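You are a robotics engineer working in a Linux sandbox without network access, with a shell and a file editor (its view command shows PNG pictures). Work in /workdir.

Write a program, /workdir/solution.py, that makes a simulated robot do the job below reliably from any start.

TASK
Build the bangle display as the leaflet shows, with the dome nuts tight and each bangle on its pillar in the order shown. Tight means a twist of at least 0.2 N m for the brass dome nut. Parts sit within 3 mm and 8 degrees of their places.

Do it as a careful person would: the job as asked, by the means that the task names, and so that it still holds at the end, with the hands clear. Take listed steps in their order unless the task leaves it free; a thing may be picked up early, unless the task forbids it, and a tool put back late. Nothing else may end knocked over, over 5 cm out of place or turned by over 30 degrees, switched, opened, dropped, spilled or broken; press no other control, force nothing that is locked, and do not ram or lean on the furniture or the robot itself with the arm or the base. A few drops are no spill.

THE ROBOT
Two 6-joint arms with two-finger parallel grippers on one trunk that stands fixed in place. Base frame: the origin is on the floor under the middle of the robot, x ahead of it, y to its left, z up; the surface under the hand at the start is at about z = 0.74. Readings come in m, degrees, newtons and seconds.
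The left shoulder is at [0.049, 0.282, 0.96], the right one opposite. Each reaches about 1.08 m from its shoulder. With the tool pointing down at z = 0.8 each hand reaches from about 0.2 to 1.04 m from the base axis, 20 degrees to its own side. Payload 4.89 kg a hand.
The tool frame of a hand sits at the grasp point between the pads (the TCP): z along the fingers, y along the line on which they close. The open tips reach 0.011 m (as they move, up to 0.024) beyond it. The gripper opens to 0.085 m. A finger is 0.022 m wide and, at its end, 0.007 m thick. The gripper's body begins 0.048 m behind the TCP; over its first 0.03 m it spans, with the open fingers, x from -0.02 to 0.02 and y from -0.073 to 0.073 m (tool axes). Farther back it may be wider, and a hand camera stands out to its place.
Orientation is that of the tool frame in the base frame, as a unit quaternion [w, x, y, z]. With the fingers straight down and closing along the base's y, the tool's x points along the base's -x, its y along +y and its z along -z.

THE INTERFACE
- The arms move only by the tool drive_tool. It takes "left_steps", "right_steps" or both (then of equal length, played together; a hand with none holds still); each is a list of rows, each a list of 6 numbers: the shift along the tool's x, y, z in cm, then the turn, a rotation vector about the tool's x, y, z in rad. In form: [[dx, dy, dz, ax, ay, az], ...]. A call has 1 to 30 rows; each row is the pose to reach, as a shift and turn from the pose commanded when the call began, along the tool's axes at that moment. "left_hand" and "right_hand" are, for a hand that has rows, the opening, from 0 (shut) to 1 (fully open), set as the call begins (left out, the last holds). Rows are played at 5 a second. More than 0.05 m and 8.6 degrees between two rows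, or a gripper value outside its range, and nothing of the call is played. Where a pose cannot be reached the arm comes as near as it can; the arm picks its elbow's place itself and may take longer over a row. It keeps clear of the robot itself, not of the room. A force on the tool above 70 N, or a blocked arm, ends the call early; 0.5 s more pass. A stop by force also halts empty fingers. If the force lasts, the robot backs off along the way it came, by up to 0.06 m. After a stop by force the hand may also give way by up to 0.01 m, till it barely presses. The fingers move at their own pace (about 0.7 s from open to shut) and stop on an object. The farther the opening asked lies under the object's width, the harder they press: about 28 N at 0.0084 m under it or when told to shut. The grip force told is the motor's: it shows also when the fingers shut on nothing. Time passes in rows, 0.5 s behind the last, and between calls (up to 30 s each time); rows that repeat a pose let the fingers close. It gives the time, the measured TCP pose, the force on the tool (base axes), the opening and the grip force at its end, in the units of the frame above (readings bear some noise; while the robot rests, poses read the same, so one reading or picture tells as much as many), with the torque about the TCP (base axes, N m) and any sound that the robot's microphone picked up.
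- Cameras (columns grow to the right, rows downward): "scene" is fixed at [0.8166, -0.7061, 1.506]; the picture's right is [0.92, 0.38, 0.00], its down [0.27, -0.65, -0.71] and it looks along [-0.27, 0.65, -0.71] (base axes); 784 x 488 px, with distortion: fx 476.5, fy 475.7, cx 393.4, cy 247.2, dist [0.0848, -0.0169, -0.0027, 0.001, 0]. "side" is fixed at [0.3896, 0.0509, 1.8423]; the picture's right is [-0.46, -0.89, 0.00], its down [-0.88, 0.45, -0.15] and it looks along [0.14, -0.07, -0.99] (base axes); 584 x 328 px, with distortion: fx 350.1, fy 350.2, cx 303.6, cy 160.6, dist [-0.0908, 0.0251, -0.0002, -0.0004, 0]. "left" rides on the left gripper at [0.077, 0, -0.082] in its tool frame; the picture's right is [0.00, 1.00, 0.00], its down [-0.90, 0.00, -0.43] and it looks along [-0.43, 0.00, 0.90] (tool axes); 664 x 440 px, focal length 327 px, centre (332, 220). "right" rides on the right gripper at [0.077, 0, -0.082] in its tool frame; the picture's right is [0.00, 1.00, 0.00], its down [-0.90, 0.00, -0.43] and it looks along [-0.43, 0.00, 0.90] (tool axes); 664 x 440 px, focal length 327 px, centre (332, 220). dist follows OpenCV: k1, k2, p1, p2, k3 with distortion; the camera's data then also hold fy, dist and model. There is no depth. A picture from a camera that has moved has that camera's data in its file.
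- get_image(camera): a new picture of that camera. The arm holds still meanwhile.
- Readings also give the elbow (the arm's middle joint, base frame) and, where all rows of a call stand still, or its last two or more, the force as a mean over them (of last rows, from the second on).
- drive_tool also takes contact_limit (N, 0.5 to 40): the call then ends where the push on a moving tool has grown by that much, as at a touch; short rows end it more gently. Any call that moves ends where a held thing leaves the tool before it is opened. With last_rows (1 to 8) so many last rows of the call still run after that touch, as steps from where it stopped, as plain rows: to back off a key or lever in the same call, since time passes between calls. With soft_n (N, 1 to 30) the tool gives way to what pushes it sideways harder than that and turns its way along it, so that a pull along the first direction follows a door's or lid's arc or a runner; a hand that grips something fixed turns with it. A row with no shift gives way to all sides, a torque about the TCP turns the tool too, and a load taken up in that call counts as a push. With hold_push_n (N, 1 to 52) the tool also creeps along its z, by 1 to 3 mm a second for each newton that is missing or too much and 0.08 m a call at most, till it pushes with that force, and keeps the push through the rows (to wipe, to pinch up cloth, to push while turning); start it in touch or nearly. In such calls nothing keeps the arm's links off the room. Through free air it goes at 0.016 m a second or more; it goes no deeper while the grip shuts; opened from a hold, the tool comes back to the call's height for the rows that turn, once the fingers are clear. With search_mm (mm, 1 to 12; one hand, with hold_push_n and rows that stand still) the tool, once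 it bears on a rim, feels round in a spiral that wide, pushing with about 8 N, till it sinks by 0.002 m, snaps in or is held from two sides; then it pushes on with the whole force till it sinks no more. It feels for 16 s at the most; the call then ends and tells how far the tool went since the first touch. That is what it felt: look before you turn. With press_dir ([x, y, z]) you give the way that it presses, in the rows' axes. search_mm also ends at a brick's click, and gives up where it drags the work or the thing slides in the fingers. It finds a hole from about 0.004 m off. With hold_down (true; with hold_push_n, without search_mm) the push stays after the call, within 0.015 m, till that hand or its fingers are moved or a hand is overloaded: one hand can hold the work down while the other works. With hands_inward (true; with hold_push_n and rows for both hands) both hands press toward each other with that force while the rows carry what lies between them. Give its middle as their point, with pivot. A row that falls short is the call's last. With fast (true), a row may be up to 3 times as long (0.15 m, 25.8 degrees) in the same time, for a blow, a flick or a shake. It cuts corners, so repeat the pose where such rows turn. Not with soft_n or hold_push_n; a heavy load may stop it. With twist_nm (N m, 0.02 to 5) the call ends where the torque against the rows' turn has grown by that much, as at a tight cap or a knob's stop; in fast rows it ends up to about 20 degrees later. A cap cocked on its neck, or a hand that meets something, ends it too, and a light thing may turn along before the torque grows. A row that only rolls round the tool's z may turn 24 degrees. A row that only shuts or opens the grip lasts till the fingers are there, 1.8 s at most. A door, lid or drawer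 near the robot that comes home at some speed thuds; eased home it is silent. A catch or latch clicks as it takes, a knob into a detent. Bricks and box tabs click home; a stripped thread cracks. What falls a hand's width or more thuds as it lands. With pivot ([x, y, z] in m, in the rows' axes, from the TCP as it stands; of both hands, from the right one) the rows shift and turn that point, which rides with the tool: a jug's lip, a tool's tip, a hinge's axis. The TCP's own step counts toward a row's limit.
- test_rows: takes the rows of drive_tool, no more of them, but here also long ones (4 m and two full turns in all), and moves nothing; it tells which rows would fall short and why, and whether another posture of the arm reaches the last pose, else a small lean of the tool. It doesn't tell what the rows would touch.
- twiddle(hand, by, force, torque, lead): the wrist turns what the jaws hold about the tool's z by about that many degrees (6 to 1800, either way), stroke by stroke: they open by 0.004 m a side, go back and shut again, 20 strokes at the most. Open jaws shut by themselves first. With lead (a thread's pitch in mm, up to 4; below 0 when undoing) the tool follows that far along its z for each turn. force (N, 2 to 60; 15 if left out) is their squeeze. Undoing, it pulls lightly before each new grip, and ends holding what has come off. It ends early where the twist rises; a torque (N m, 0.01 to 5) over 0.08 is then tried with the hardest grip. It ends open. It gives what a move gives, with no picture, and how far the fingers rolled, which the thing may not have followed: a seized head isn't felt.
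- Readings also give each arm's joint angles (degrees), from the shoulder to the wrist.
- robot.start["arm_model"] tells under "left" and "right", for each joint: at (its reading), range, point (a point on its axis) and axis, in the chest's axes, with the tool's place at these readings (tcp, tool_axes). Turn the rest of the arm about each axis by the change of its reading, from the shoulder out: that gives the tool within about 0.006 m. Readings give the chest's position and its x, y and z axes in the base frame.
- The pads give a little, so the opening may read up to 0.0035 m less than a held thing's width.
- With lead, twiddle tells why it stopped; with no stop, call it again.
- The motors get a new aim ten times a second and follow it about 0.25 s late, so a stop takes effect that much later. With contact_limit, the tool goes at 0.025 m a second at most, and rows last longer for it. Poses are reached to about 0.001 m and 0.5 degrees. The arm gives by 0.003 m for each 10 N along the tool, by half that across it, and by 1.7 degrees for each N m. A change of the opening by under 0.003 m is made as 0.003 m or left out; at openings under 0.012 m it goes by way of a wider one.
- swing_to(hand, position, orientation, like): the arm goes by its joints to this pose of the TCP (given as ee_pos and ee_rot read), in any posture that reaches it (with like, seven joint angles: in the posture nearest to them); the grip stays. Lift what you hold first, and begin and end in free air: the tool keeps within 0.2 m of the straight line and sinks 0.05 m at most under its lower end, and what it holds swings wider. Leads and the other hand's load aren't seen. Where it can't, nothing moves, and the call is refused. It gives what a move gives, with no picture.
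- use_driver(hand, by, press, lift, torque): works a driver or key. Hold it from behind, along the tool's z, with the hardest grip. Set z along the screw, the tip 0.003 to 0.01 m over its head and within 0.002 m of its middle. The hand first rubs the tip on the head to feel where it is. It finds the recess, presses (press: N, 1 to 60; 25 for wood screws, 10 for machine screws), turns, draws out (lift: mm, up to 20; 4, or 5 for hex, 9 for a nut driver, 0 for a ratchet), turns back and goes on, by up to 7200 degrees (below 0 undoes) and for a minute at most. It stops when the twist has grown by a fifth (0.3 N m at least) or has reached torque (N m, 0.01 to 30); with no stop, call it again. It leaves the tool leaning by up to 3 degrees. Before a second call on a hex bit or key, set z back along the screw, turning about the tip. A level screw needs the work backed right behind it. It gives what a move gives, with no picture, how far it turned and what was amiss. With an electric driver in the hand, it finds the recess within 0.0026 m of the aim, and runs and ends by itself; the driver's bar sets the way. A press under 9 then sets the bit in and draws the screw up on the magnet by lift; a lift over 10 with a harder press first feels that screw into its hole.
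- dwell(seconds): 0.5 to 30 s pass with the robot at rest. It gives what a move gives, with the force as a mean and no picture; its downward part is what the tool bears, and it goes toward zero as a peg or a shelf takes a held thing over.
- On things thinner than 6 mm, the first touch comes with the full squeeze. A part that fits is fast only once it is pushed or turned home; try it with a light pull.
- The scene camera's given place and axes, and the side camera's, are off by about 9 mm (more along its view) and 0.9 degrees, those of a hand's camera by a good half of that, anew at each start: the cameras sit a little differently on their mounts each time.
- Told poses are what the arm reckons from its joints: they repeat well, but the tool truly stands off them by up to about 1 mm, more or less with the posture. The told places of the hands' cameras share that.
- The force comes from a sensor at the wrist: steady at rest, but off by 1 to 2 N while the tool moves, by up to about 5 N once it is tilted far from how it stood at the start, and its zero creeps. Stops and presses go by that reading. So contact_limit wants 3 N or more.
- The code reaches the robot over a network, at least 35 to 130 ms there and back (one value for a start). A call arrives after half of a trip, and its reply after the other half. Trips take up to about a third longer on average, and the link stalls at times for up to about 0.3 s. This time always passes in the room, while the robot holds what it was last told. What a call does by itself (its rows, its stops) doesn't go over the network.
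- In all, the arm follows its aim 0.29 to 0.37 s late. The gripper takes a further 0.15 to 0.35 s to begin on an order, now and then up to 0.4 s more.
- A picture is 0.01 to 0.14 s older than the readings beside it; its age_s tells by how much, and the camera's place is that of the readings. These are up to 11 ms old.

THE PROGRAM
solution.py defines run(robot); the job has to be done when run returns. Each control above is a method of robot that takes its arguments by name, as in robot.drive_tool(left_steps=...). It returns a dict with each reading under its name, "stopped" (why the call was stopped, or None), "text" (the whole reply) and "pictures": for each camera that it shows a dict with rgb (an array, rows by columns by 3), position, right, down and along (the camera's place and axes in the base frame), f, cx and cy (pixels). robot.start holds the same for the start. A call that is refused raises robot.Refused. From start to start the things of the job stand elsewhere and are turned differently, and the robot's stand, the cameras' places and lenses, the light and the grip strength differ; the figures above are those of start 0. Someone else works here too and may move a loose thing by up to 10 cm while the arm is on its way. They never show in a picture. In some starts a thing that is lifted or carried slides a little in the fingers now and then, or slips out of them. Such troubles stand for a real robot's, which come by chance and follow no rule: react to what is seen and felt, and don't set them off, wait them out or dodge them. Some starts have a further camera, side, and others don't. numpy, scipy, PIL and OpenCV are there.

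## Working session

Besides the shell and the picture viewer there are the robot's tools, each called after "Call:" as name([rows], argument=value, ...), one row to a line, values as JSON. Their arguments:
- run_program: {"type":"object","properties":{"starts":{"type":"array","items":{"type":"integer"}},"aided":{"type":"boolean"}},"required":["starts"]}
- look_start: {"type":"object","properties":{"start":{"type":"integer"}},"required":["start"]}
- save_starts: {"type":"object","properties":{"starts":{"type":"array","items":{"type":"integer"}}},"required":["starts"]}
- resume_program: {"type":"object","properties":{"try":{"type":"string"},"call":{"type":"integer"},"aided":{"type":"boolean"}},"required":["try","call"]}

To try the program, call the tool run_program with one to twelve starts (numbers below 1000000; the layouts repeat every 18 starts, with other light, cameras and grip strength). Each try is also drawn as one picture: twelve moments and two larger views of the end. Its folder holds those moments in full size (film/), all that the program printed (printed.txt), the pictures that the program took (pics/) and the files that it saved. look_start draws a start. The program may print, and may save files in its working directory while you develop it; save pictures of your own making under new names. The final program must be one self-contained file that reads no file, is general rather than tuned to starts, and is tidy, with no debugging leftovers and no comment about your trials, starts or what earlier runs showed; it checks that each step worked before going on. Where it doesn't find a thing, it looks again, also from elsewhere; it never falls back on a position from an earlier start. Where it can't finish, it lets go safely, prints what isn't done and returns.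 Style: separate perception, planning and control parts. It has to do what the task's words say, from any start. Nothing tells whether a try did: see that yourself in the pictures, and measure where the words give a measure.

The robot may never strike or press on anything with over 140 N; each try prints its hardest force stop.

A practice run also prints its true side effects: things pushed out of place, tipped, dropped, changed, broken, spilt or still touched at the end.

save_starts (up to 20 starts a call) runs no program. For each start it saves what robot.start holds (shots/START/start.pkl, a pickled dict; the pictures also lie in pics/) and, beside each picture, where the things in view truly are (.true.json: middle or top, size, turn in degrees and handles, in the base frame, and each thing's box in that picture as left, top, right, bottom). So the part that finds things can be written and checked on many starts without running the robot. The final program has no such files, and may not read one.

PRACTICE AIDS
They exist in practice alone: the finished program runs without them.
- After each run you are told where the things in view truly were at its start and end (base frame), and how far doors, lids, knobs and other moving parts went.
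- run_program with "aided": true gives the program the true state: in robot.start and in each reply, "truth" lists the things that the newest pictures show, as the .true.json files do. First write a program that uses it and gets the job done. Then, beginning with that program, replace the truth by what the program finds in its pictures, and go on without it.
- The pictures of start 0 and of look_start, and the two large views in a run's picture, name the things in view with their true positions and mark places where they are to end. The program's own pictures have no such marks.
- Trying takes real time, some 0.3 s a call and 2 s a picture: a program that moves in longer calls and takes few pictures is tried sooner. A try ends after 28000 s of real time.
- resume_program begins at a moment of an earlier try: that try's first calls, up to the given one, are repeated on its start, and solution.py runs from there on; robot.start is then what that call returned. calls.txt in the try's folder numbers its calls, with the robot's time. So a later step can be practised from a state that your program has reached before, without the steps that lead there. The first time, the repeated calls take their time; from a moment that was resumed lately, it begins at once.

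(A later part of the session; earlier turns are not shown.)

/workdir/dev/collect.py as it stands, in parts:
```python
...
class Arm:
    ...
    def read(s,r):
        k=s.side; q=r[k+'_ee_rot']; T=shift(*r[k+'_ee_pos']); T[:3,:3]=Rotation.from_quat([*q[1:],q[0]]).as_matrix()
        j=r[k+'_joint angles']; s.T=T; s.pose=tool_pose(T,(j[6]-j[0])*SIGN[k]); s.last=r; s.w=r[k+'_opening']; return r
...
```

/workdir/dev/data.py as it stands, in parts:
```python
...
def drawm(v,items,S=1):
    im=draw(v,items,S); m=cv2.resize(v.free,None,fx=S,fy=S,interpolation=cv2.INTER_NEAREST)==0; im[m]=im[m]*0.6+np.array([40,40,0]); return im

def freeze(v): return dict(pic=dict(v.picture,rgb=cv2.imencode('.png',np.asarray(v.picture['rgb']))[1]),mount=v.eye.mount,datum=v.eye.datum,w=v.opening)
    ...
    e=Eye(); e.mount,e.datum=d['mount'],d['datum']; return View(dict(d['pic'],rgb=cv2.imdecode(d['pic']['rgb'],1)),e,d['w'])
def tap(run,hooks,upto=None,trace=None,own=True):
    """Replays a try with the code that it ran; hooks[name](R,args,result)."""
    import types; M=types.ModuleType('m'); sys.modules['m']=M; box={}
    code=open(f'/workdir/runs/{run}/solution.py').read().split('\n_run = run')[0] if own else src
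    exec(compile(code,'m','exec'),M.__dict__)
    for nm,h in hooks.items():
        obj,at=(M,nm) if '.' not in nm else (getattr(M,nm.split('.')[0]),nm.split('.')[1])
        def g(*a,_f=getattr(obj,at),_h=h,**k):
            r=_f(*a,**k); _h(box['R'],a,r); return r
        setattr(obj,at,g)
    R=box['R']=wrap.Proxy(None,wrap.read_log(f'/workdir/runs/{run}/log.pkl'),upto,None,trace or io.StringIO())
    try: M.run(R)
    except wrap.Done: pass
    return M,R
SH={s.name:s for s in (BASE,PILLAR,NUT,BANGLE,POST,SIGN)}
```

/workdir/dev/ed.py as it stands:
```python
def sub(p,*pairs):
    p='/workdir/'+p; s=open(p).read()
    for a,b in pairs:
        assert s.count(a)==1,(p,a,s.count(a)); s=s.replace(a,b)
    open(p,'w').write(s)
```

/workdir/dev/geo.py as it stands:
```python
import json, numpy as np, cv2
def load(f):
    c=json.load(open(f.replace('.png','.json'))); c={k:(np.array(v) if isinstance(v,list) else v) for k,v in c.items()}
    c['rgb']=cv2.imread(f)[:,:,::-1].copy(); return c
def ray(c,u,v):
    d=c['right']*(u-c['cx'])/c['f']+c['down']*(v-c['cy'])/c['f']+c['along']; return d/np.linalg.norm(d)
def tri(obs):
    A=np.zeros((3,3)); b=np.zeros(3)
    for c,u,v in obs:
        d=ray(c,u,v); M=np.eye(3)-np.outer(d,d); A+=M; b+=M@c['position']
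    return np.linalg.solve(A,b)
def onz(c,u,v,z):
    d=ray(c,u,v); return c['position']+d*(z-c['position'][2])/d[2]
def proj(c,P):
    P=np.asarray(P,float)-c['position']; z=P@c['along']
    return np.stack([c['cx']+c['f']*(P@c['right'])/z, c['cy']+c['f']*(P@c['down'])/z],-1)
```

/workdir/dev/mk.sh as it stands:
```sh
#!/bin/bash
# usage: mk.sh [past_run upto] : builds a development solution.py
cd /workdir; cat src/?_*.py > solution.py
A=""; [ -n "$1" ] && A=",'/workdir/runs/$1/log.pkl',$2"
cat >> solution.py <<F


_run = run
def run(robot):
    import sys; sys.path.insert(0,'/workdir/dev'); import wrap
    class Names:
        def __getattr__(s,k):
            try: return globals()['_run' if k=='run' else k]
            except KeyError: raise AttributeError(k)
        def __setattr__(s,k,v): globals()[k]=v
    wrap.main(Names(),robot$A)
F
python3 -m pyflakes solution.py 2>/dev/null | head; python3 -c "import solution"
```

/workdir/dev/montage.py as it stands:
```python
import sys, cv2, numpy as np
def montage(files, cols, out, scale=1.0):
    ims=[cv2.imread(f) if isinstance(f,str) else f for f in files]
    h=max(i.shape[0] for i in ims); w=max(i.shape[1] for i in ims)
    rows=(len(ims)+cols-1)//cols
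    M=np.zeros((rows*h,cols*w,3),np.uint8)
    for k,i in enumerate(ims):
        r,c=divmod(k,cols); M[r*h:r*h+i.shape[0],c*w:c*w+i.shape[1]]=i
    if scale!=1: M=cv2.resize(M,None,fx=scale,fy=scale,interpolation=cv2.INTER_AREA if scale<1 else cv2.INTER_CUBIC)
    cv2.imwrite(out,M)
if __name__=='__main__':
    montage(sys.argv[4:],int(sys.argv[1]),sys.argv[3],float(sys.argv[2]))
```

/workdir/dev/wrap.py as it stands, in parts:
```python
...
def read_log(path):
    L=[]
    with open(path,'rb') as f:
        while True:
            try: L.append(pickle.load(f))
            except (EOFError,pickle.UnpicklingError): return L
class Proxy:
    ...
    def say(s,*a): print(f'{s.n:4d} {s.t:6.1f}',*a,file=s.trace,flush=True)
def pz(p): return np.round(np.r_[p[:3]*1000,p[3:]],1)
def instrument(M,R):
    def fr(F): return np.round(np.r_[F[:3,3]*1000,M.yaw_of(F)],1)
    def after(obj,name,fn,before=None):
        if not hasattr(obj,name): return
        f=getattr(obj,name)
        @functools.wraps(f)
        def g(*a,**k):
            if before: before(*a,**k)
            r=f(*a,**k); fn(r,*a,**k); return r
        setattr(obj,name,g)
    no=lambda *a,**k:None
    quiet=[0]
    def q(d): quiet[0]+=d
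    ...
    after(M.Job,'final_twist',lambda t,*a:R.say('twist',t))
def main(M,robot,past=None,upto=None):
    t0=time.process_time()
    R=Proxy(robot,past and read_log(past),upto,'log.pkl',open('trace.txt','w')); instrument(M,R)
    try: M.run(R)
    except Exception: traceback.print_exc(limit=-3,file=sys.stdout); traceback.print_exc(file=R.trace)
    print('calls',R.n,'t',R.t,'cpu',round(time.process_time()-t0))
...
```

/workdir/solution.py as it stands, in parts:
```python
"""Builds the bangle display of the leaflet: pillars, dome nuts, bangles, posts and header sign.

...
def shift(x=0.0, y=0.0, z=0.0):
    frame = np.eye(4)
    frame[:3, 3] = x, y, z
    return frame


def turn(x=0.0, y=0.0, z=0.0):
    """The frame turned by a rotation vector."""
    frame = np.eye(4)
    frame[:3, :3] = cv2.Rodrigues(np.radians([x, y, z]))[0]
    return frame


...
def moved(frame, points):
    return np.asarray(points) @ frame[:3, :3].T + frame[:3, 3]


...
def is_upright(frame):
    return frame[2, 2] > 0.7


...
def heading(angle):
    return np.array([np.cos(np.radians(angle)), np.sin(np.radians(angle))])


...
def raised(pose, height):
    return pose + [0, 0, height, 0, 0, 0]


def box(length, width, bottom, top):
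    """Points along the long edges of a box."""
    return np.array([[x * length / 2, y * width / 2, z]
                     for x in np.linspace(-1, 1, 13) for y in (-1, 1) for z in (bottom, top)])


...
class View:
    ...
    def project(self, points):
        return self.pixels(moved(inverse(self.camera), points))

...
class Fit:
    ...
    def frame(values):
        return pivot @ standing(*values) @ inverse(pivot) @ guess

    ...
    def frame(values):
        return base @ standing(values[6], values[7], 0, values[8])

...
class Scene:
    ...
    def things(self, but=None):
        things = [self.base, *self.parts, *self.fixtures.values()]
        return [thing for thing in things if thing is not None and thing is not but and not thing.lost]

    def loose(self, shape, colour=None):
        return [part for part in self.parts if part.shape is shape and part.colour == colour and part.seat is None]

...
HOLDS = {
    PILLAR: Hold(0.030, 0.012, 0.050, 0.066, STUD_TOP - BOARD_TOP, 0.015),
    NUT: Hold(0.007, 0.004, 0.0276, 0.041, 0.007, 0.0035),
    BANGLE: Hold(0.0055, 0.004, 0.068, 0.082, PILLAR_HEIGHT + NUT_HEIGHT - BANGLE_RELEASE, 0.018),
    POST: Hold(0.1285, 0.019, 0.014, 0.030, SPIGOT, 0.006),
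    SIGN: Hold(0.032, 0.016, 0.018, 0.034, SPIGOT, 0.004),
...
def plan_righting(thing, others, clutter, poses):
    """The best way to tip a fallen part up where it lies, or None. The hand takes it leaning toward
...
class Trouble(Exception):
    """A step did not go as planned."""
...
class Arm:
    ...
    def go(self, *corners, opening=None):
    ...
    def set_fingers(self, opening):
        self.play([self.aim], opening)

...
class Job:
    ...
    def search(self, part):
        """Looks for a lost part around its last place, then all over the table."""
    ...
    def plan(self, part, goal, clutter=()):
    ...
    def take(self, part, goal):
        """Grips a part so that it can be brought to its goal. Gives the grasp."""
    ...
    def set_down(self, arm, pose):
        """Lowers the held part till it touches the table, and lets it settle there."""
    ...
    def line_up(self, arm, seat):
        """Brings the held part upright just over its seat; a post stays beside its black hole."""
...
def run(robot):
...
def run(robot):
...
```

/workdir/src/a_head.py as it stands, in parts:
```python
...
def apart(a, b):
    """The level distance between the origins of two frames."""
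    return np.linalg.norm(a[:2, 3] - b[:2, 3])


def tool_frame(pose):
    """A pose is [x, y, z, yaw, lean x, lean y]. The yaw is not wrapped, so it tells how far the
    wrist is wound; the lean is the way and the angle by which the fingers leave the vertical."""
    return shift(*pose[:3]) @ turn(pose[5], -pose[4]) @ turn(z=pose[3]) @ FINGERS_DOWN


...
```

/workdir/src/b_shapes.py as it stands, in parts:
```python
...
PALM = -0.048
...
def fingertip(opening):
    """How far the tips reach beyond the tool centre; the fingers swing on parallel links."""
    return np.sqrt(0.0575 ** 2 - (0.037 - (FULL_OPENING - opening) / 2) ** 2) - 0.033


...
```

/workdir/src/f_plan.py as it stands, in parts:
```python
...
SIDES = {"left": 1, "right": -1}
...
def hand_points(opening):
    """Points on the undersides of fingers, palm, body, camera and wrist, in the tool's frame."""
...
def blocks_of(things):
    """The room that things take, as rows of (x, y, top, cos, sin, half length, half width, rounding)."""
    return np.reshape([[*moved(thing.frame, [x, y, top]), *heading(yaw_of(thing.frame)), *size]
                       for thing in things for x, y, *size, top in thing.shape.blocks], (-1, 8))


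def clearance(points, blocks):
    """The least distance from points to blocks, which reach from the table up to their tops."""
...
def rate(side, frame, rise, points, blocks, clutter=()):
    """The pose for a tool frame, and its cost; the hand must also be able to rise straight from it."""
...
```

```bash
cd /workdir/dev; cat > sab.py <<'E'
"""Development only: topples and drops parts, to practise the recovery."""
import numpy as np
def install(M,R,plan):
    count={}; todo={}
    add0,plan0,travel0,lower0=M.Job.add,M.Job.plan,M.Job.travel,M.Job.lower
    def add(j,shape,seat,colour=None):
        k=colour or shape.name; count[k]=count.get(k,0)+1
        todo['now']=list(plan.get((k,count[k]),[])); R.say('SAB',k,todo['now'])
        part=max(j.scene.loose(shape,colour),key=lambda p:p.frame[1,3])
        while todo['now'] and todo['now'][0][0]=='lay':
            way=todo['now'].pop(0)[1]
            if part.lost: j.search(part)
            def pl(jj,p,goal,clutter=()):
                if M.is_upright(p.frame): f=M.shift(*p.frame[:3,3])@M.turn(*(0.01*np.r_[M.heading(way),0])); p=M.replace(p,frame=f)
                else: p=M.replace(p,frame=p.frame@M.shift(z=shape.middle)@M.turn(y=180)@M.shift(z=-shape.middle))
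                return M.plan_righting(p,jj.scene.things(but=part),clutter,{s:a.pose for s,a in jj.arms.items()})
            M.Job.plan=pl
            try: g=j.take(part,None); j.set_down(j.arms[g.side],g.place)
            finally: M.Job.plan=plan0
        return add0(j,shape,seat,colour)
    def drop(arm):
        part=arm.held; arm.held=None; arm.set_fingers(M.HOLDS[part.shape].opening); arm.set_fingers(0.01) if part.shape is not M.BANGLE and 0 else None
        part.frame,part.lost=arm.frame@arm.in_hand,True; R.say('SAB dropped',part.frame[:3,3]); raise M.Trouble('dropped on purpose')
    def travel(j,arm,goal,opening=None):
        if arm.held and todo.get('now') and todo['now'][0][0]=='drop':
            _,h,lean=todo['now'].pop(0); arm.go(M.raised(arm.aim,h)); arm.go(arm.aim+[0,0,0,0,*lean]); drop(arm)
        return travel0(j,arm,goal,opening)
    def lower(j,arm,seat):
        if todo.get('now') and todo['now'][0][0]=='over':
            _,d=todo['now'].pop(0); j.line_up(arm,seat); arm.go(arm.aim+[*d,0,0,0]); drop(arm)
        return lower0(j,arm,seat)
    M.Job.add,M.Job.travel,M.Job.lower=add,travel,lower
PLANS={
 'a':{('pillar',1):[('lay',30)],('pillar',2):[('drop',0.03,(0,0))],('pillar',3):[('lay',200)],
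      ('dome nut',1):[('lay',100)],('dome nut',2):[('lay',-60),('lay',0)],('dome nut',3):[('drop',0.03,(0,0))],
      ('black',1):[('drop',0.1,(0,0))],('brown',1):[('over',(0,0,0.002))],('silver',1):[('drop',0.03,(10,0))],('purple',1):[('over',(0.002,0,0.01))],
      ('header sign',1):[('drop',0.03,(0,0))]},
}
E
python3 - <<'E'
from ed import sub
sub('dev/wrap.py',("instrument(M,R)\n    try: M.run(R)\n    except Exception:","instrument(M,R)\n    if sabotage:\n        import sab; sab.install(M,R,sab.PLANS[sabotage])\n    try: M.run(R)\n    except Exception:"),
("def main(M,robot,past=None,upto=None):","def main(M,robot,past=None,upto=None,sabotage=None):"))
sub('dev/mk.sh',('cat >> solution.py','[ -n "$SAB" ] && A="$A,sabotage=\'$SAB\'"\ncat >> solution.py'))
E
SAB=a ./mk.sh; tail -2 ../solution.py
```

```text
        def __setattr__(s,k,v): globals()[k]=v
    wrap.main(Names(),robot,sabotage='a')
```

Call:
run_program(starts=[0], aided=true)

```text
start 0: the program ran to its end; ended at 546 s after 244 calls; force stops 0; side effects: none; picture: runs/021_start0/film.png
truly, at the start (base frame, m): oak display base middle [0.62, 0.019, 0.789], turned -93.0 degrees; cream velvet pillar middle [0.485, -0.192, 0.771], turned -142.0 degrees; cream velvet pillar middle [0.592, -0.232, 0.771], turned -173.0 degrees; cream velvet pillar middle [0.826, -0.171, 0.771], turned -76.0 degrees; black display bangle middle [0.718, 0.373, 0.745], turned -136.0 degrees; tan display bangle middle [0.71, -0.265, 0.745], turned -170.0 degrees; red display bangle middle [0.426, 0.157, 0.745], turned -115.0 degrees; brown studded display bangle middle [0.529, -0.335, 0.745], turned -123.0 degrees; pink glitter display bangle middle [0.755, 0.26, 0.745], turned -108.0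 degrees; silver glitter display bangle middle [0.578, 0.382, 0.745], turned 6.0 degrees; blue display bangle middle [0.576, 0.261, 0.745], turned -149.0 degrees; green display bangle middle [0.444, 0.397, 0.745], turned 158.0 degrees; purple display bangle middle [0.636, -0.37, 0.745], turned -75.0 degrees; black sign post middle [0.752, -0.109, 0.827], turned -108.0 degrees; black sign post middle [0.735, -0.16, 0.827], turned -108.0 degrees; header sign middle [0.777, 0.073, 0.765], turned 131.0 degrees
truly, at the end (base frame, m): oak display base middle [0.62, 0.019, 0.789], turned -93.0 degrees; cream velvet pillar middle [0.603, 0.02, 0.793], turned -131.0 degrees; cream velvet pillar middle [0.597, -0.079, 0.793], turned -173.0 degrees; cream velvet pillar middle [0.609, 0.12, 0.793], turned -77.0 degrees; black display bangle middle [0.718, 0.373, 0.745], turned -136.0 degrees; tan display bangle middle [0.71, -0.265, 0.745], turned -170.0 degrees; red display bangle middle [0.426, 0.157, 0.745], turned -115.0 degrees; brown studded display bangle middle [0.529, -0.335, 0.745], turned -123.0 degrees; pink glitter display bangle middle [0.755, 0.26, 0.745], turned -108.0 degrees; silver glitter display bangle middle [0.578, 0.382, 0.745], turned 6.0 degrees; blue display bangle middle [0.576, 0.261, 0.745], turned -149.0 degrees; green display bangle middle [0.444, 0.397, 0.745], turned 158.0 degrees; purple display bangle middle [0.636, -0.37, 0.745], turned -75.0 degrees; black sign post middle [0.752, -0.109, 0.827], turned -108.0 degrees; black sign post middle [0.735, -0.16, 0.827], turned -108.0 degrees; header sign middle [0.777, 0.073, 0.765], turned 131.0 degrees
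Trying again: the pillar had toppled.
Trying again: dropped on purpose.
Trying again: the pillar had toppled.
Traceback (most recent call last):
  File "/workdir/dev/sab.py", line 18, in add
    try: g=j.take(part,None); j.set_down(j.arms[g.side],g.place)
           ~~~~~~^^^^^^^^^^^
  File "solution.py", line 1416, in take
    grasp = self.approach(part, goal)
  File "solution.py", line 1403, in approach
    arm = self.use(grasp.side)
                   ^^^^^^^^^^
AttributeError: 'NoneType' object has no attribute 'side'
calls 244 t 545.9 cpu 32
```

```bash
cd /workdir/dev; awk '$1>=48' ../runs/021_start0/trace.txt | grep -vE "inhand|fit base|centre|clasp" | cut -c1-170 | head -90
```

```text
  48  100.8 cal 0.97 [ 0.08 -1.06 -4.14  0.52  0.43 -0.23  0.02 -2.09  0.13] datum 0.5
  48  100.8 stock True 18
  48  100.8 SAB pillar [('lay', 30)]
  50  122.5 cand pillar [([826.2, -167.9], 0.83)]
  50  122.5   measure pillar 1 sup 1.00/125 [ 826.5 -169.5  740.     0. ] axis [0. 0. 1.]
  52  130.2   creep False [0.2 0.4 0.1] z 779.4 F [-0.5 -0.4  1.2]
  53  130.2   fit pillar sup 0.91/224 d [-0.4  0.1  0. ] [ 826.1 -169.4  740.     0. ]
  54  131.8   fingers 41.0 48.5 F [-0.8 -0.1  3.7]
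  57  145.8   creep True [0.2 0.1 6.1] z 784.0 F [-0.2 -0.4  1.1]
  58  147.3   fingers 66.0 65.5 F [-0.6 -0.4  0.6]
  59  149.0 === mount pillar [-100.  -16.   22.    0.]
  59  149.0 !! search pillar [ 826.6 -142.2  763.   171.8]
  65  160.2 cand pillar [([825.6, -181.2], 0.62)]
  71  176.4   measure pillar 3 sup 0.58/335 [ 824.7 -149.5  765.   -88. ] axis [ 0.03 -1.    0.  ]
  71  176.4 found [ 824.7 -149.5  765.   -88. ]
  71  176.4 plan right [ 825.9 -185.5  778.9   92.    -1.    30. ] [ 831.7 -187.1  776.4  -58.   -23.8   38.2] 5.9 clutter 
  74  185.5   fit pillar sup 0.75/161 d [ 0.4  5.9 -0. ] [ 825.1 -143.5  765.   -88.5]
  74  185.5 plan right [ 826.  -179.6  778.9   91.5   -0.8   30. ] [ 831.8 -181.2  776.4  -58.5  -23.5   38.4] 5.9 clutter 0
  76  192.5   creep False [-0.2 -0.3 -0.1] z 778.8 F [-0.8 -0.3  0.9]
  77  192.5   fit pillar sup 0.79/219 d [ 0.2  2.  -0. ] [ 825.3 -141.5  765.   -88.6]
  79  195.7   fingers 41.0 48.5 F [-0.6 -0.4  0.7]
  82  208.4   creep True [ 0.4  0.2 12.7] z 785.0 F [-0.2  0.3  1.6]
  83  209.7   fingers 66.0 66.7 F [-0.4  0.   1. ]
  84  211.4 !! free the pillar had toppled
  85  212.5   fingers 71.7 71.5 F [-0.5  0.   0.6]
  86  214.2 === mount pillar [-100.  -16.   22.    0.]
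  86  214.2 !! search pillar [ 829.8 -177.5  746.6  121.6]
  93  228.8 cand pillar [([826.8, -174.5], 0.73), ([876.8, 97.5], 0.38)]
  99  245.2   measure pillar 3 sup 0.79/324 [ 826.5 -174.5  740.    -0. ] axis [0. 0. 1.]
  99  245.2 found [ 826.5 -174.5  740.    -0. ]
  99  245.2 plan right [ 826.5 -174.5  779.1   45.     0.     0. ] [610.7 120.  801.1  41.5   0.    0. ] 7.2 clutter 
 101  252.0 cand pillar [([825.5, -175.5], 0.66)]
 101  252.0   measure pillar 1 sup 0.84/134 [ 827.1 -174.2  740.     0. ] axis [0. 0. 1.]
 101  252.0 plan right [ 827.1 -174.2  779.1   45.     0.     0. ] [610.7 120.  801.1  41.5   0.    0. ] 6.4 clutter 0
 103  259.3   creep False [ 0.7 -0.3 -0.1] z 779.0 F [0.1 0.1 0.2]
 104  259.3   fit pillar sup 0.75/244 d [ 0.1  0.  -0. ] [ 827.1 -174.2  740.     0. ]
 105  261.5   fingers 41.0 49.9 F [0.1 0.3 0.3]
 108  268.8   creep False [-0.8 -0.5 -0.9] z 881.5 F [ 0.1  0.  -0.4]
 111  271.8   creep True [-0.4 -0.5 78.2] z 876.8 F [0.2 0.3 0.2]
 116  276.5   creep True [-0.4 -0.4 79.3] z 876.9 F [0.3 0.2 0.3]
 127  289.0   creep True [-0.1 -0.5 79.4] z 876.9 F [-0.2  0.   0.6]
 134  301.7   creep True [-0.3 -0.   3.1] z 801.0 F [0.3 0.  0.7]
 136  303.2   fingers 66.0 66.0 F [ 0.2 -0.1  0.2]
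 138  304.9   fit pillar sup 0.81/134 d [-0.9  0.1 -0. ] [609.7 120.3 762.  -93.3]
 138  304.9   SEAT pillar True
 138  304.9 SAB pillar [('drop', 0.03, (0, 0))]
 138  304.9 === mount pillar [  0. -16.  22.   0.]
 138  304.9 plan right [ 485.2 -192.9  779.1   45.     0.     0. ] [604.7  20.4 801.1  41.7   0.    0. ] 7.0 clutter 
 140  310.0 cand pillar [([486.2, -191.9], 0.66)]
 140  310.0   measure pillar 1 sup 0.89/133 [ 486.2 -192.4  740.    -0. ] axis [0. 0. 1.]
 140  310.0 plan right [ 486.2 -192.4  779.1   45.     0.     0. ] [604.7  20.4 801.1  41.7   0.    0. ] 6.0 clutter 19
 142  318.1   creep False [-0.2 -0.4  0.4] z 779.5 F [0.3 0.  0.2]
 143  318.1   fit pillar sup 0.78/249 d [ 0.  -0.1 -0. ] [ 486.3 -192.5  740.     0. ]
 144  320.1   fingers 41.0 49.7 F [0.  0.2 0.2]
 147  324.1   fingers 66.0 66.5 F [-0.3  0.4 -0.7]
 147  324.1 SAB dropped [ 0.49 -0.19  0.77]
 147  324.1 !! free dropped on purpose
 148  325.4   fingers 71.5 71.5 F [-0.1  0.2 -0.5]
 149  327.1 === mount pillar [  0. -16.  22.   0.]
 149  327.1 !! search pillar [ 486.6 -192.2  770.3    0.3]
 155  338.5 cand pillar [([487.6, -195.2], 0.76)]
 161  355.1   measure pillar 3 sup 0.81/324 [ 487.6 -195.7  740.     0. ] axis [0. 0. 1.]
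 161  355.1 found [ 487.6 -195.7  740.     0. ]
 161  355.1 plan right [ 487.6 -195.7  779.1  -75.     0.     0. ] [604.7  20.4 801.1 -55.8   0.    0. ] 6.2 clutter 
 163  358.2 cand pillar [([486.6, -196.7], 0.64)]
 163  358.2   measure pillar 1 sup 0.88/133 [ 487.1 -195.9  740.     0. ] axis [0. 0. 1.]
 163  358.2 plan right [ 487.1 -195.9  779.1  -75.     0.     0. ] [604.7  20.4 801.1 -55.8   0.    0. ] 6.1 clutter 24
 165  366.2   creep False [-0.2  0.1 -0.5] z 778.6 F [ 0.6  0.6 -0.1]
 166  366.2   fit pillar sup 0.76/246 d [-0.1  0.1 -0. ] [ 487.1 -195.8  740.     0. ]
 167  368.3   fingers 41.0 48.5 F [0.3 0.2 0. ]
 170  374.9   creep False [ 0.6 -0.5 -0.1] z 887.3 F [ 0.3  0.1 -0.5]
 175  385.8   creep True [ 0.6 -0.3  3.6] z 806.0 F [ 0.2 -0.1  0.6]
 177  387.3   fingers 66.0 65.5 F [0.1 0.1 0.1]
 179  389.1   fit pillar sup 0.88/130 d [-0.6 -0.4  0.1] [603.7  19.6 762.1 -93.2]
 179  389.1   SEAT pillar True
 179  389.1 SAB pillar [('lay', 200)]
 182  398.5 cand pillar [([593.8, -233.4], 0.81)]
 182  398.5   measure pillar 1 sup 1.00/125 [ 593.3 -231.4  740.     0. ] axis [0. 0. 1.]
 184  405.5   creep False [-0.  -0.1 -0.1] z 779.2 F [ 2.4  0.1 -1. ]
 185  405.5   fit pillar sup 0.68/225 d [-0.2  0.2  0. ] [ 593.1 -231.3  740.     0. ]
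 186  407.6   fingers 41.0 48.5 F [ 2.2  0.1 -1.2]
 188  418.3   creep True [ 0.1 -0.1  6.5] z 784.4 F [-0.5 -0.3  0.3]
 189  419.8   fingers 66.0 66.0 F [-0.8 -0.2  0.8]
 190  421.5 === mount pillar [100. -16.  22.   0.]
 190  421.5 !! search pillar [ 584.1 -206.2  763.2   14.6]
 196  434.1 cand pillar [([595.1, -241.2], 0.61)]
 202  450.7   measure pillar 3 sup 0.54/337 [ 584.8 -211.9  765.   -70.5] axis [ 0.33 -0.94  0.  ]
 202  450.7 found [ 584.8 -211.9  765.   -70.5]
 202  450.7 plan right [ 596.8 -245.9  778.9  109.5  -10.    28.3] [ 590.3 -227.6  776.4  109.5   15.   -42.4] 4.2 clutter 
 205  460.2   fit pillar sup 0.56/164 d [-0.4  2.8 -0. ] [ 584.4 -209.   765.   -71.3]
```

```bash
cd /workdir/dev; awk '$1>=205' ../runs/021_start0/trace.txt | grep -vE "inhand|fit base|centre|clasp" | cut -c1-170 | head -24; cat > t.py <<'E'
from data import *
import sab,types
def tapsab(run,hooks,plan,upto=None):
    M=types.ModuleType('m'); sys.modules['m']=M; box={}
    exec(compile(open(f'/workdir/runs/{run}/solution.py').read().split('\n_run = run')[0],'m','exec'),M.__dict__)
    for nm,h in hooks.items():
        obj,at=(M,nm) if '.' not in nm else (getattr(M,nm.split('.')[0]),nm.split('.')[1])
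        def g(*a,_f=getattr(obj,at),_h=h,**k):
            r=_f(*a,**k); _h(box['R'],a,r); return r
        setattr(obj,at,g)
    R=box['R']=wrap.Proxy(None,wrap.read_log(f'/workdir/runs/{run}/log.pkl'),upto,None,io.StringIO())
    sab.install(M,R,sab.PLANS[plan])
    try: M.run(R)
    except (wrap.Done,AttributeError): pass
D=[]
def h(R,a,r):
    if len(a)>3: D.append(dict(n=R.n,shape=a[0].name,views=[freeze(v) for v in a[1]],guess=a[2],frame=r.frame,truth=R.truth))
tapsab('021_start0',{'measure':h},'a')
pickle.dump(D,open('fallen.pkl','wb'))
rows=[]
for d in D:
    sh=SH[d['shape']]
    if is_upright(d['frame']): continue
    print(d['n'],[t for t in d['truth'] if 'pillar' in t['name'] and t['tilt']>10])
    ims=[]
    for v in map(thaw,d['views']):
        im=drawm(v,[(sh,d['frame'])],3); p=np.int32(v.project(moved(d['frame'],[[0,0,sh.middle]]))[0]*3); ims.append(cv2.getRectSubPix(im,(420,420),tuple(map(float,p))))
    rows.append(np.hstack(ims))
cv2.imwrite('/workdir/v/a.png',np.vstack(rows))
E
python3 t.py
```

```text
 205  460.2   fit pillar sup 0.56/164 d [-0.4  2.8 -0. ] [ 584.4 -209.   765.   -71.3]
 205  460.2 plan right [ 596.  -243.2  778.9  108.7   -9.6   28.4] [ 589.8 -224.8  776.4  108.7   14.5  -42.6] 4.2 clutter 0
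 207  467.3   creep False [ 0.3  0.1 -0.3] z 778.6 F [-0.2  0.   0.7]
 208  467.3   fit pillar sup 0.77/216 d [-1.6  4.7 -0. ] [ 582.8 -204.3  765.   -70.5]
 210  470.3   fingers 41.0 48.7 F [-0.2 -0.4  0.8]
 212  480.1   creep True [ 0.1  0.5 13.1] z 785.4 F [ 2.6  0.4 -1.6]
 213  481.4   fingers 66.0 65.5 F [ 2.6  0.4 -1.2]
 214  483.1 !! free the pillar had toppled
 215  484.4   fingers 71.0 70.8 F [ 2.5  0.5 -1.6]
 216  486.1 === mount pillar [100. -16.  22.   0.]
 216  486.1 !! search pillar [ 591.3 -228.2  747.   -71.2]
 222  499.0 cand pillar [([592.3, -235.2], 0.74)]
 228  515.3   measure pillar 3 sup 0.78/324 [ 592.9 -235.4  740.     0. ] axis [0. 0. 1.]
 228  515.3 found [ 592.9 -235.4  740.     0. ]
 228  515.3 plan right [ 592.9 -235.4  779.1  -75.     0.     0. ] [598.6 -79.9 801.1 -70.7   0.    0. ] 6.1 clutter 
 230  518.5 cand pillar [([591.9, -236.4], 0.63)]
 230  518.5   measure pillar 1 sup 0.86/133 [ 592.5 -235.4  740.     0. ] axis [0. 0. 1.]
 230  518.5 plan right [ 592.5 -235.4  779.1  -75.     0.     0. ] [598.6 -79.9 801.1 -70.7   0.    0. ] 6.1 clutter 0
 232  525.8   creep False [ 0.6 -0.3  0. ] z 779.1 F [0.5 0.1 0.2]
 233  525.8   fit pillar sup 0.72/253 d [-0.4  0.1 -0. ] [ 592.1 -235.3  740.     0. ]
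 234  528.1   fingers 41.0 48.7 F [0.3 0.  0.1]
 237  534.3   creep False [-0.4  0.2  0.3] z 883.1 F [ 0.5  0.  -0.4]
 240  542.6   creep True [-0.1  0.1  3.7] z 801.3 F [0.  0.  1.2]
 242  544.2   fingers 66.0 66.0 F [0.2 0.  0.1]
Trying again: the pillar had toppled.
Trying again: dropped on purpose.
Trying again: the pillar had toppled.
71 [{'name': 'cream velvet pillar', 'centre': [0.825, -0.174, 0.765], 'size': [0.05, 0.05, 0.062], 'yaw': 1.0, 'tilt': 90, 'foot_top_z': [0.735, 0.795]}]
202 [{'name': 'cream velvet pillar', 'centre': [0.592, -0.234, 0.765], 'size': [0.05, 0.05, 0.062], 'yaw': -161.0, 'tilt': 90, 'foot_top_z': [0.735, 0.795]}]
```

View /workdir/v/a.png

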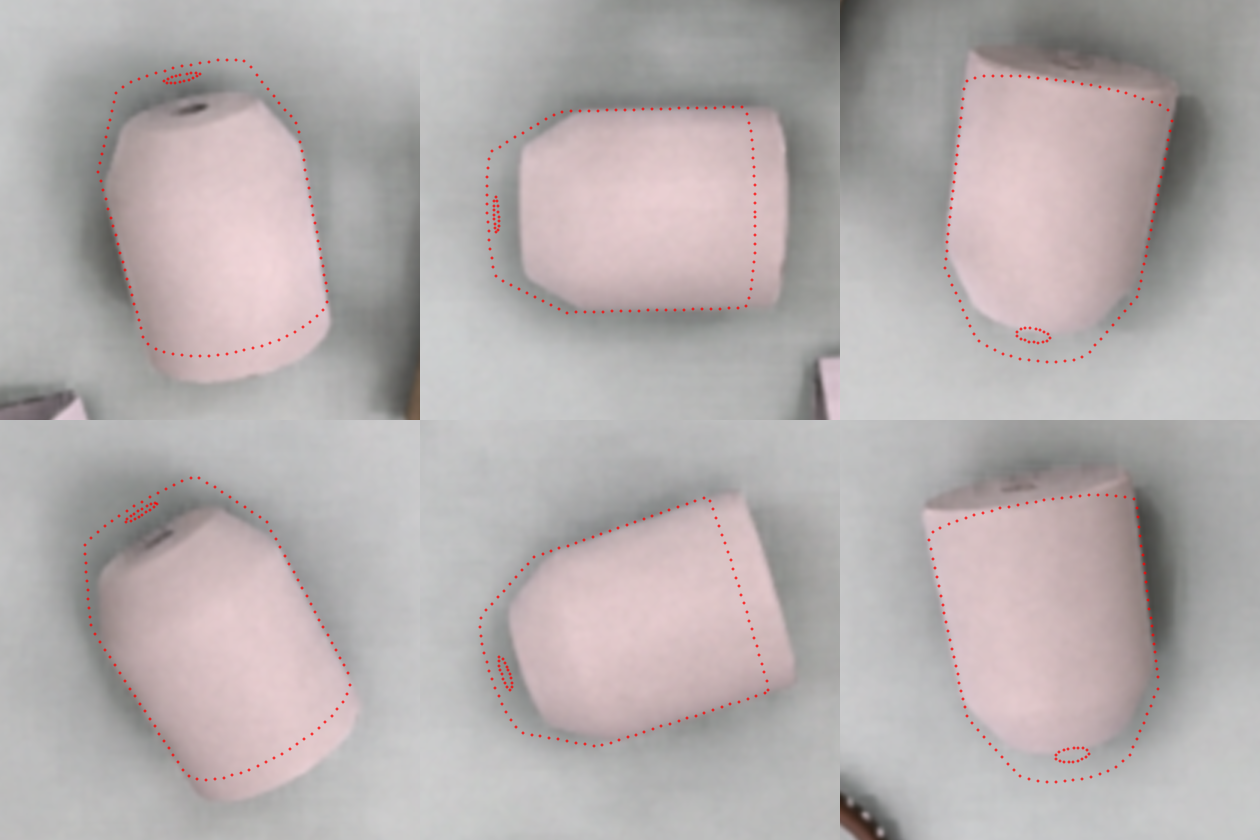

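```bash
cd /workdir/dev; python3 - <<'E'
s=open('data.py').read()
s=s.replace("def tap(run,hooks,upto=None,trace=None,own=True):","def tap(run,hooks,upto=None,trace=None,own=True,sabotage=None):")
s=s.replace("""    try: M.run(R)
    except wrap.Done: pass
    return M,R""","""    if sabotage:
        import sab; sab.install(M,R,sab.PLANS[sabotage])
    try: M.run(R)
    except wrap.Done: pass
    return M,R""")
open('data.py','w').write(s)
E
cat > t.py <<'E'
from data import *
S={}
def h(R,a,r):
    if r is None: S['a']=a; raise wrap.Done
M,R=tap('021_start0',{'plan_righting':h},sabotage='a')
thing,others,clutter,poses=S['a']
pickle.dump((thing.frame,[(o.shape.name,o.frame,o.seat) for o in others],poses),open('scene0.pkl','wb'))
print(thing.frame[:3,3],thing.frame[:3,2]); print([(o.name,np.round(o.frame[:2,3],3).tolist()) for o in others if apart(o.frame,thing.frame)<0.2])
hold=M.HOLDS[thing.shape]; pts=M.hand_points(hold.opening); bl=M.blocks_of(others); mid=moved(thing.frame,[0,0,0.009])
for way in range(0,360,30):
  for flip,lean in((0,30),(180,45),(0,-45),(180,-30)):
    F=tool_frame([*mid,way+flip,*lean*heading(way)])@shift(z=0.005-fingertip(hold.width)); H=moved(F,pts)
    print('%3d %3d %3d cl %.3f tab %.3f tip %.3f'%(way,flip,lean,M.clearance(H,bl),H[pts[:,2]<=PALM,2].min()-.74,H[:,2].min()-.74),np.round([M.rate(s,F,0.04,pts,bl)[1] for s in SIDES],1),end=' | ')
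  print()
E
python3 t.py
```

```text
Trying again: the pillar had toppled.
Trying again: dropped on purpose.
Trying again: the pillar had toppled.
[0.47 0.05 0.74] [0. 0. 1.]
[('base', [0.62, 0.019]), ('pillar', [0.604, 0.02]), ('pillar', [0.61, 0.12]), ('pillar', [0.598, -0.08]), ('dome nut', [0.513, -0.009]), ('dome nut', [0.463, -0.018]), ('red bangle', [0.427, 0.157])]
  0   0  30 cl 0.017 tab 0.027 tip 0.000 [2.8 2.8] |   0 180  45 cl 0.017 tab 0.042 tip -0.001 [3.2 3.1] |   0   0 -45 cl 0.000 tab 0.042 tip -0.001 [inf inf] |   0 180 -30 cl 0.000 tab 0.027 tip 0.000 [inf inf] | 
 30   0  30 cl 0.007 tab 0.027 tip 0.000 [6.  5.9] |  30 180  45 cl 0.001 tab 0.042 tip -0.001 [inf inf] |  30   0 -45 cl 0.004 tab 0.042 tip -0.001 [10.  10.1] |  30 180 -30 cl 0.000 tab 0.027 tip 0.000 [inf inf] | 
 60   0  30 cl 0.015 tab 0.027 tip 0.000 [3.2 3.1] |  60 180  45 cl 0.005 tab 0.042 tip -0.001 [7.7 8.3] |  60   0 -45 cl 0.020 tab 0.042 tip -0.001 [2.4 2.4] |  60 180 -30 cl 0.005 tab 0.027 tip 0.000 [9.1 9.8] | 
 90   0  30 cl 0.015 tab 0.027 tip 0.000 [3.4 3. ] |  90 180  45 cl 0.004 tab 0.042 tip -0.001 [10.1 10.2] |  90   0 -45 cl 0.032 tab 0.042 tip -0.001 [2.1 2. ] |  90 180 -30 cl 0.016 tab 0.027 tip 0.000 [2.9 3.4] | 
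120   0  30 cl 0.000 tab 0.027 tip 0.000 [inf inf] | 120 180  45 cl 0.003 tab 0.042 tip -0.001 [11.9 11.9] | 120   0 -45 cl 0.030 tab 0.042 tip -0.001 [2.3 2. ] | 120 180 -30 cl 0.016 tab 0.027 tip 0.000 [2.9 3.1] | 
150   0  30 cl 0.000 tab 0.027 tip 0.000 [inf inf] | 150 180  45 cl 0.000 tab 0.042 tip -0.001 [inf inf] | 150   0 -45 cl 0.022 tab 0.042 tip -0.001 [inf 2.3] | 150 180 -30 cl 0.021 tab 0.027 tip 0.000 [2.2 2.3] | 
180   0  30 cl 0.000 tab 0.027 tip 0.000 [inf inf] | 180 180  45 cl 0.000 tab 0.042 tip -0.001 [inf inf] | 180   0 -45 cl 0.017 tab 0.042 tip -0.001 [3.2 3.1] | 180 180 -30 cl 0.017 tab 0.027 tip 0.000 [2.8 2.8] | 
210   0  30 cl 0.000 tab 0.027 tip 0.000 [inf inf] | 210 180  45 cl 0.004 tab 0.042 tip -0.001 [10.  10.1] | 210   0 -45 cl 0.001 tab 0.042 tip -0.001 [inf inf] | 210 180 -30 cl 0.007 tab 0.027 tip 0.000 [6.  5.9] | 
240   0  30 cl 0.005 tab 0.027 tip 0.000 [9.1 9.8] | 240 180  45 cl 0.020 tab 0.042 tip -0.001 [2.4 2.4] | 240   0 -45 cl 0.005 tab 0.042 tip -0.001 [7.7 8.3] | 240 180 -30 cl 0.015 tab 0.027 tip 0.000 [3.2 3.1] | 
270   0  30 cl 0.016 tab 0.027 tip 0.000 [2.9 3.4] | 270 180  45 cl 0.032 tab 0.042 tip -0.001 [2.1 2. ] | 270   0 -45 cl 0.004 tab 0.042 tip -0.001 [10.1 10.2] | 270 180 -30 cl 0.015 tab 0.027 tip 0.000 [3.4 3. ] | 
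300   0  30 cl 0.016 tab 0.027 tip 0.000 [2.9 3.1] | 300 180  45 cl 0.030 tab 0.042 tip -0.001 [2.3 2. ] | 300   0 -45 cl 0.003 tab 0.042 tip -0.001 [11.9 11.9] | 300 180 -30 cl 0.000 tab 0.027 tip 0.000 [inf inf] | 
330   0  30 cl 0.021 tab 0.027 tip 0.000 [2.2 2.3] | 330 180  45 cl 0.022 tab 0.042 tip -0.001 [inf 2.3] | 330   0 -45 cl 0.000 tab 0.042 tip -0.001 [inf inf] | 330 180 -30 cl 0.000 tab 0.027 tip 0.000 [inf inf] | 
```

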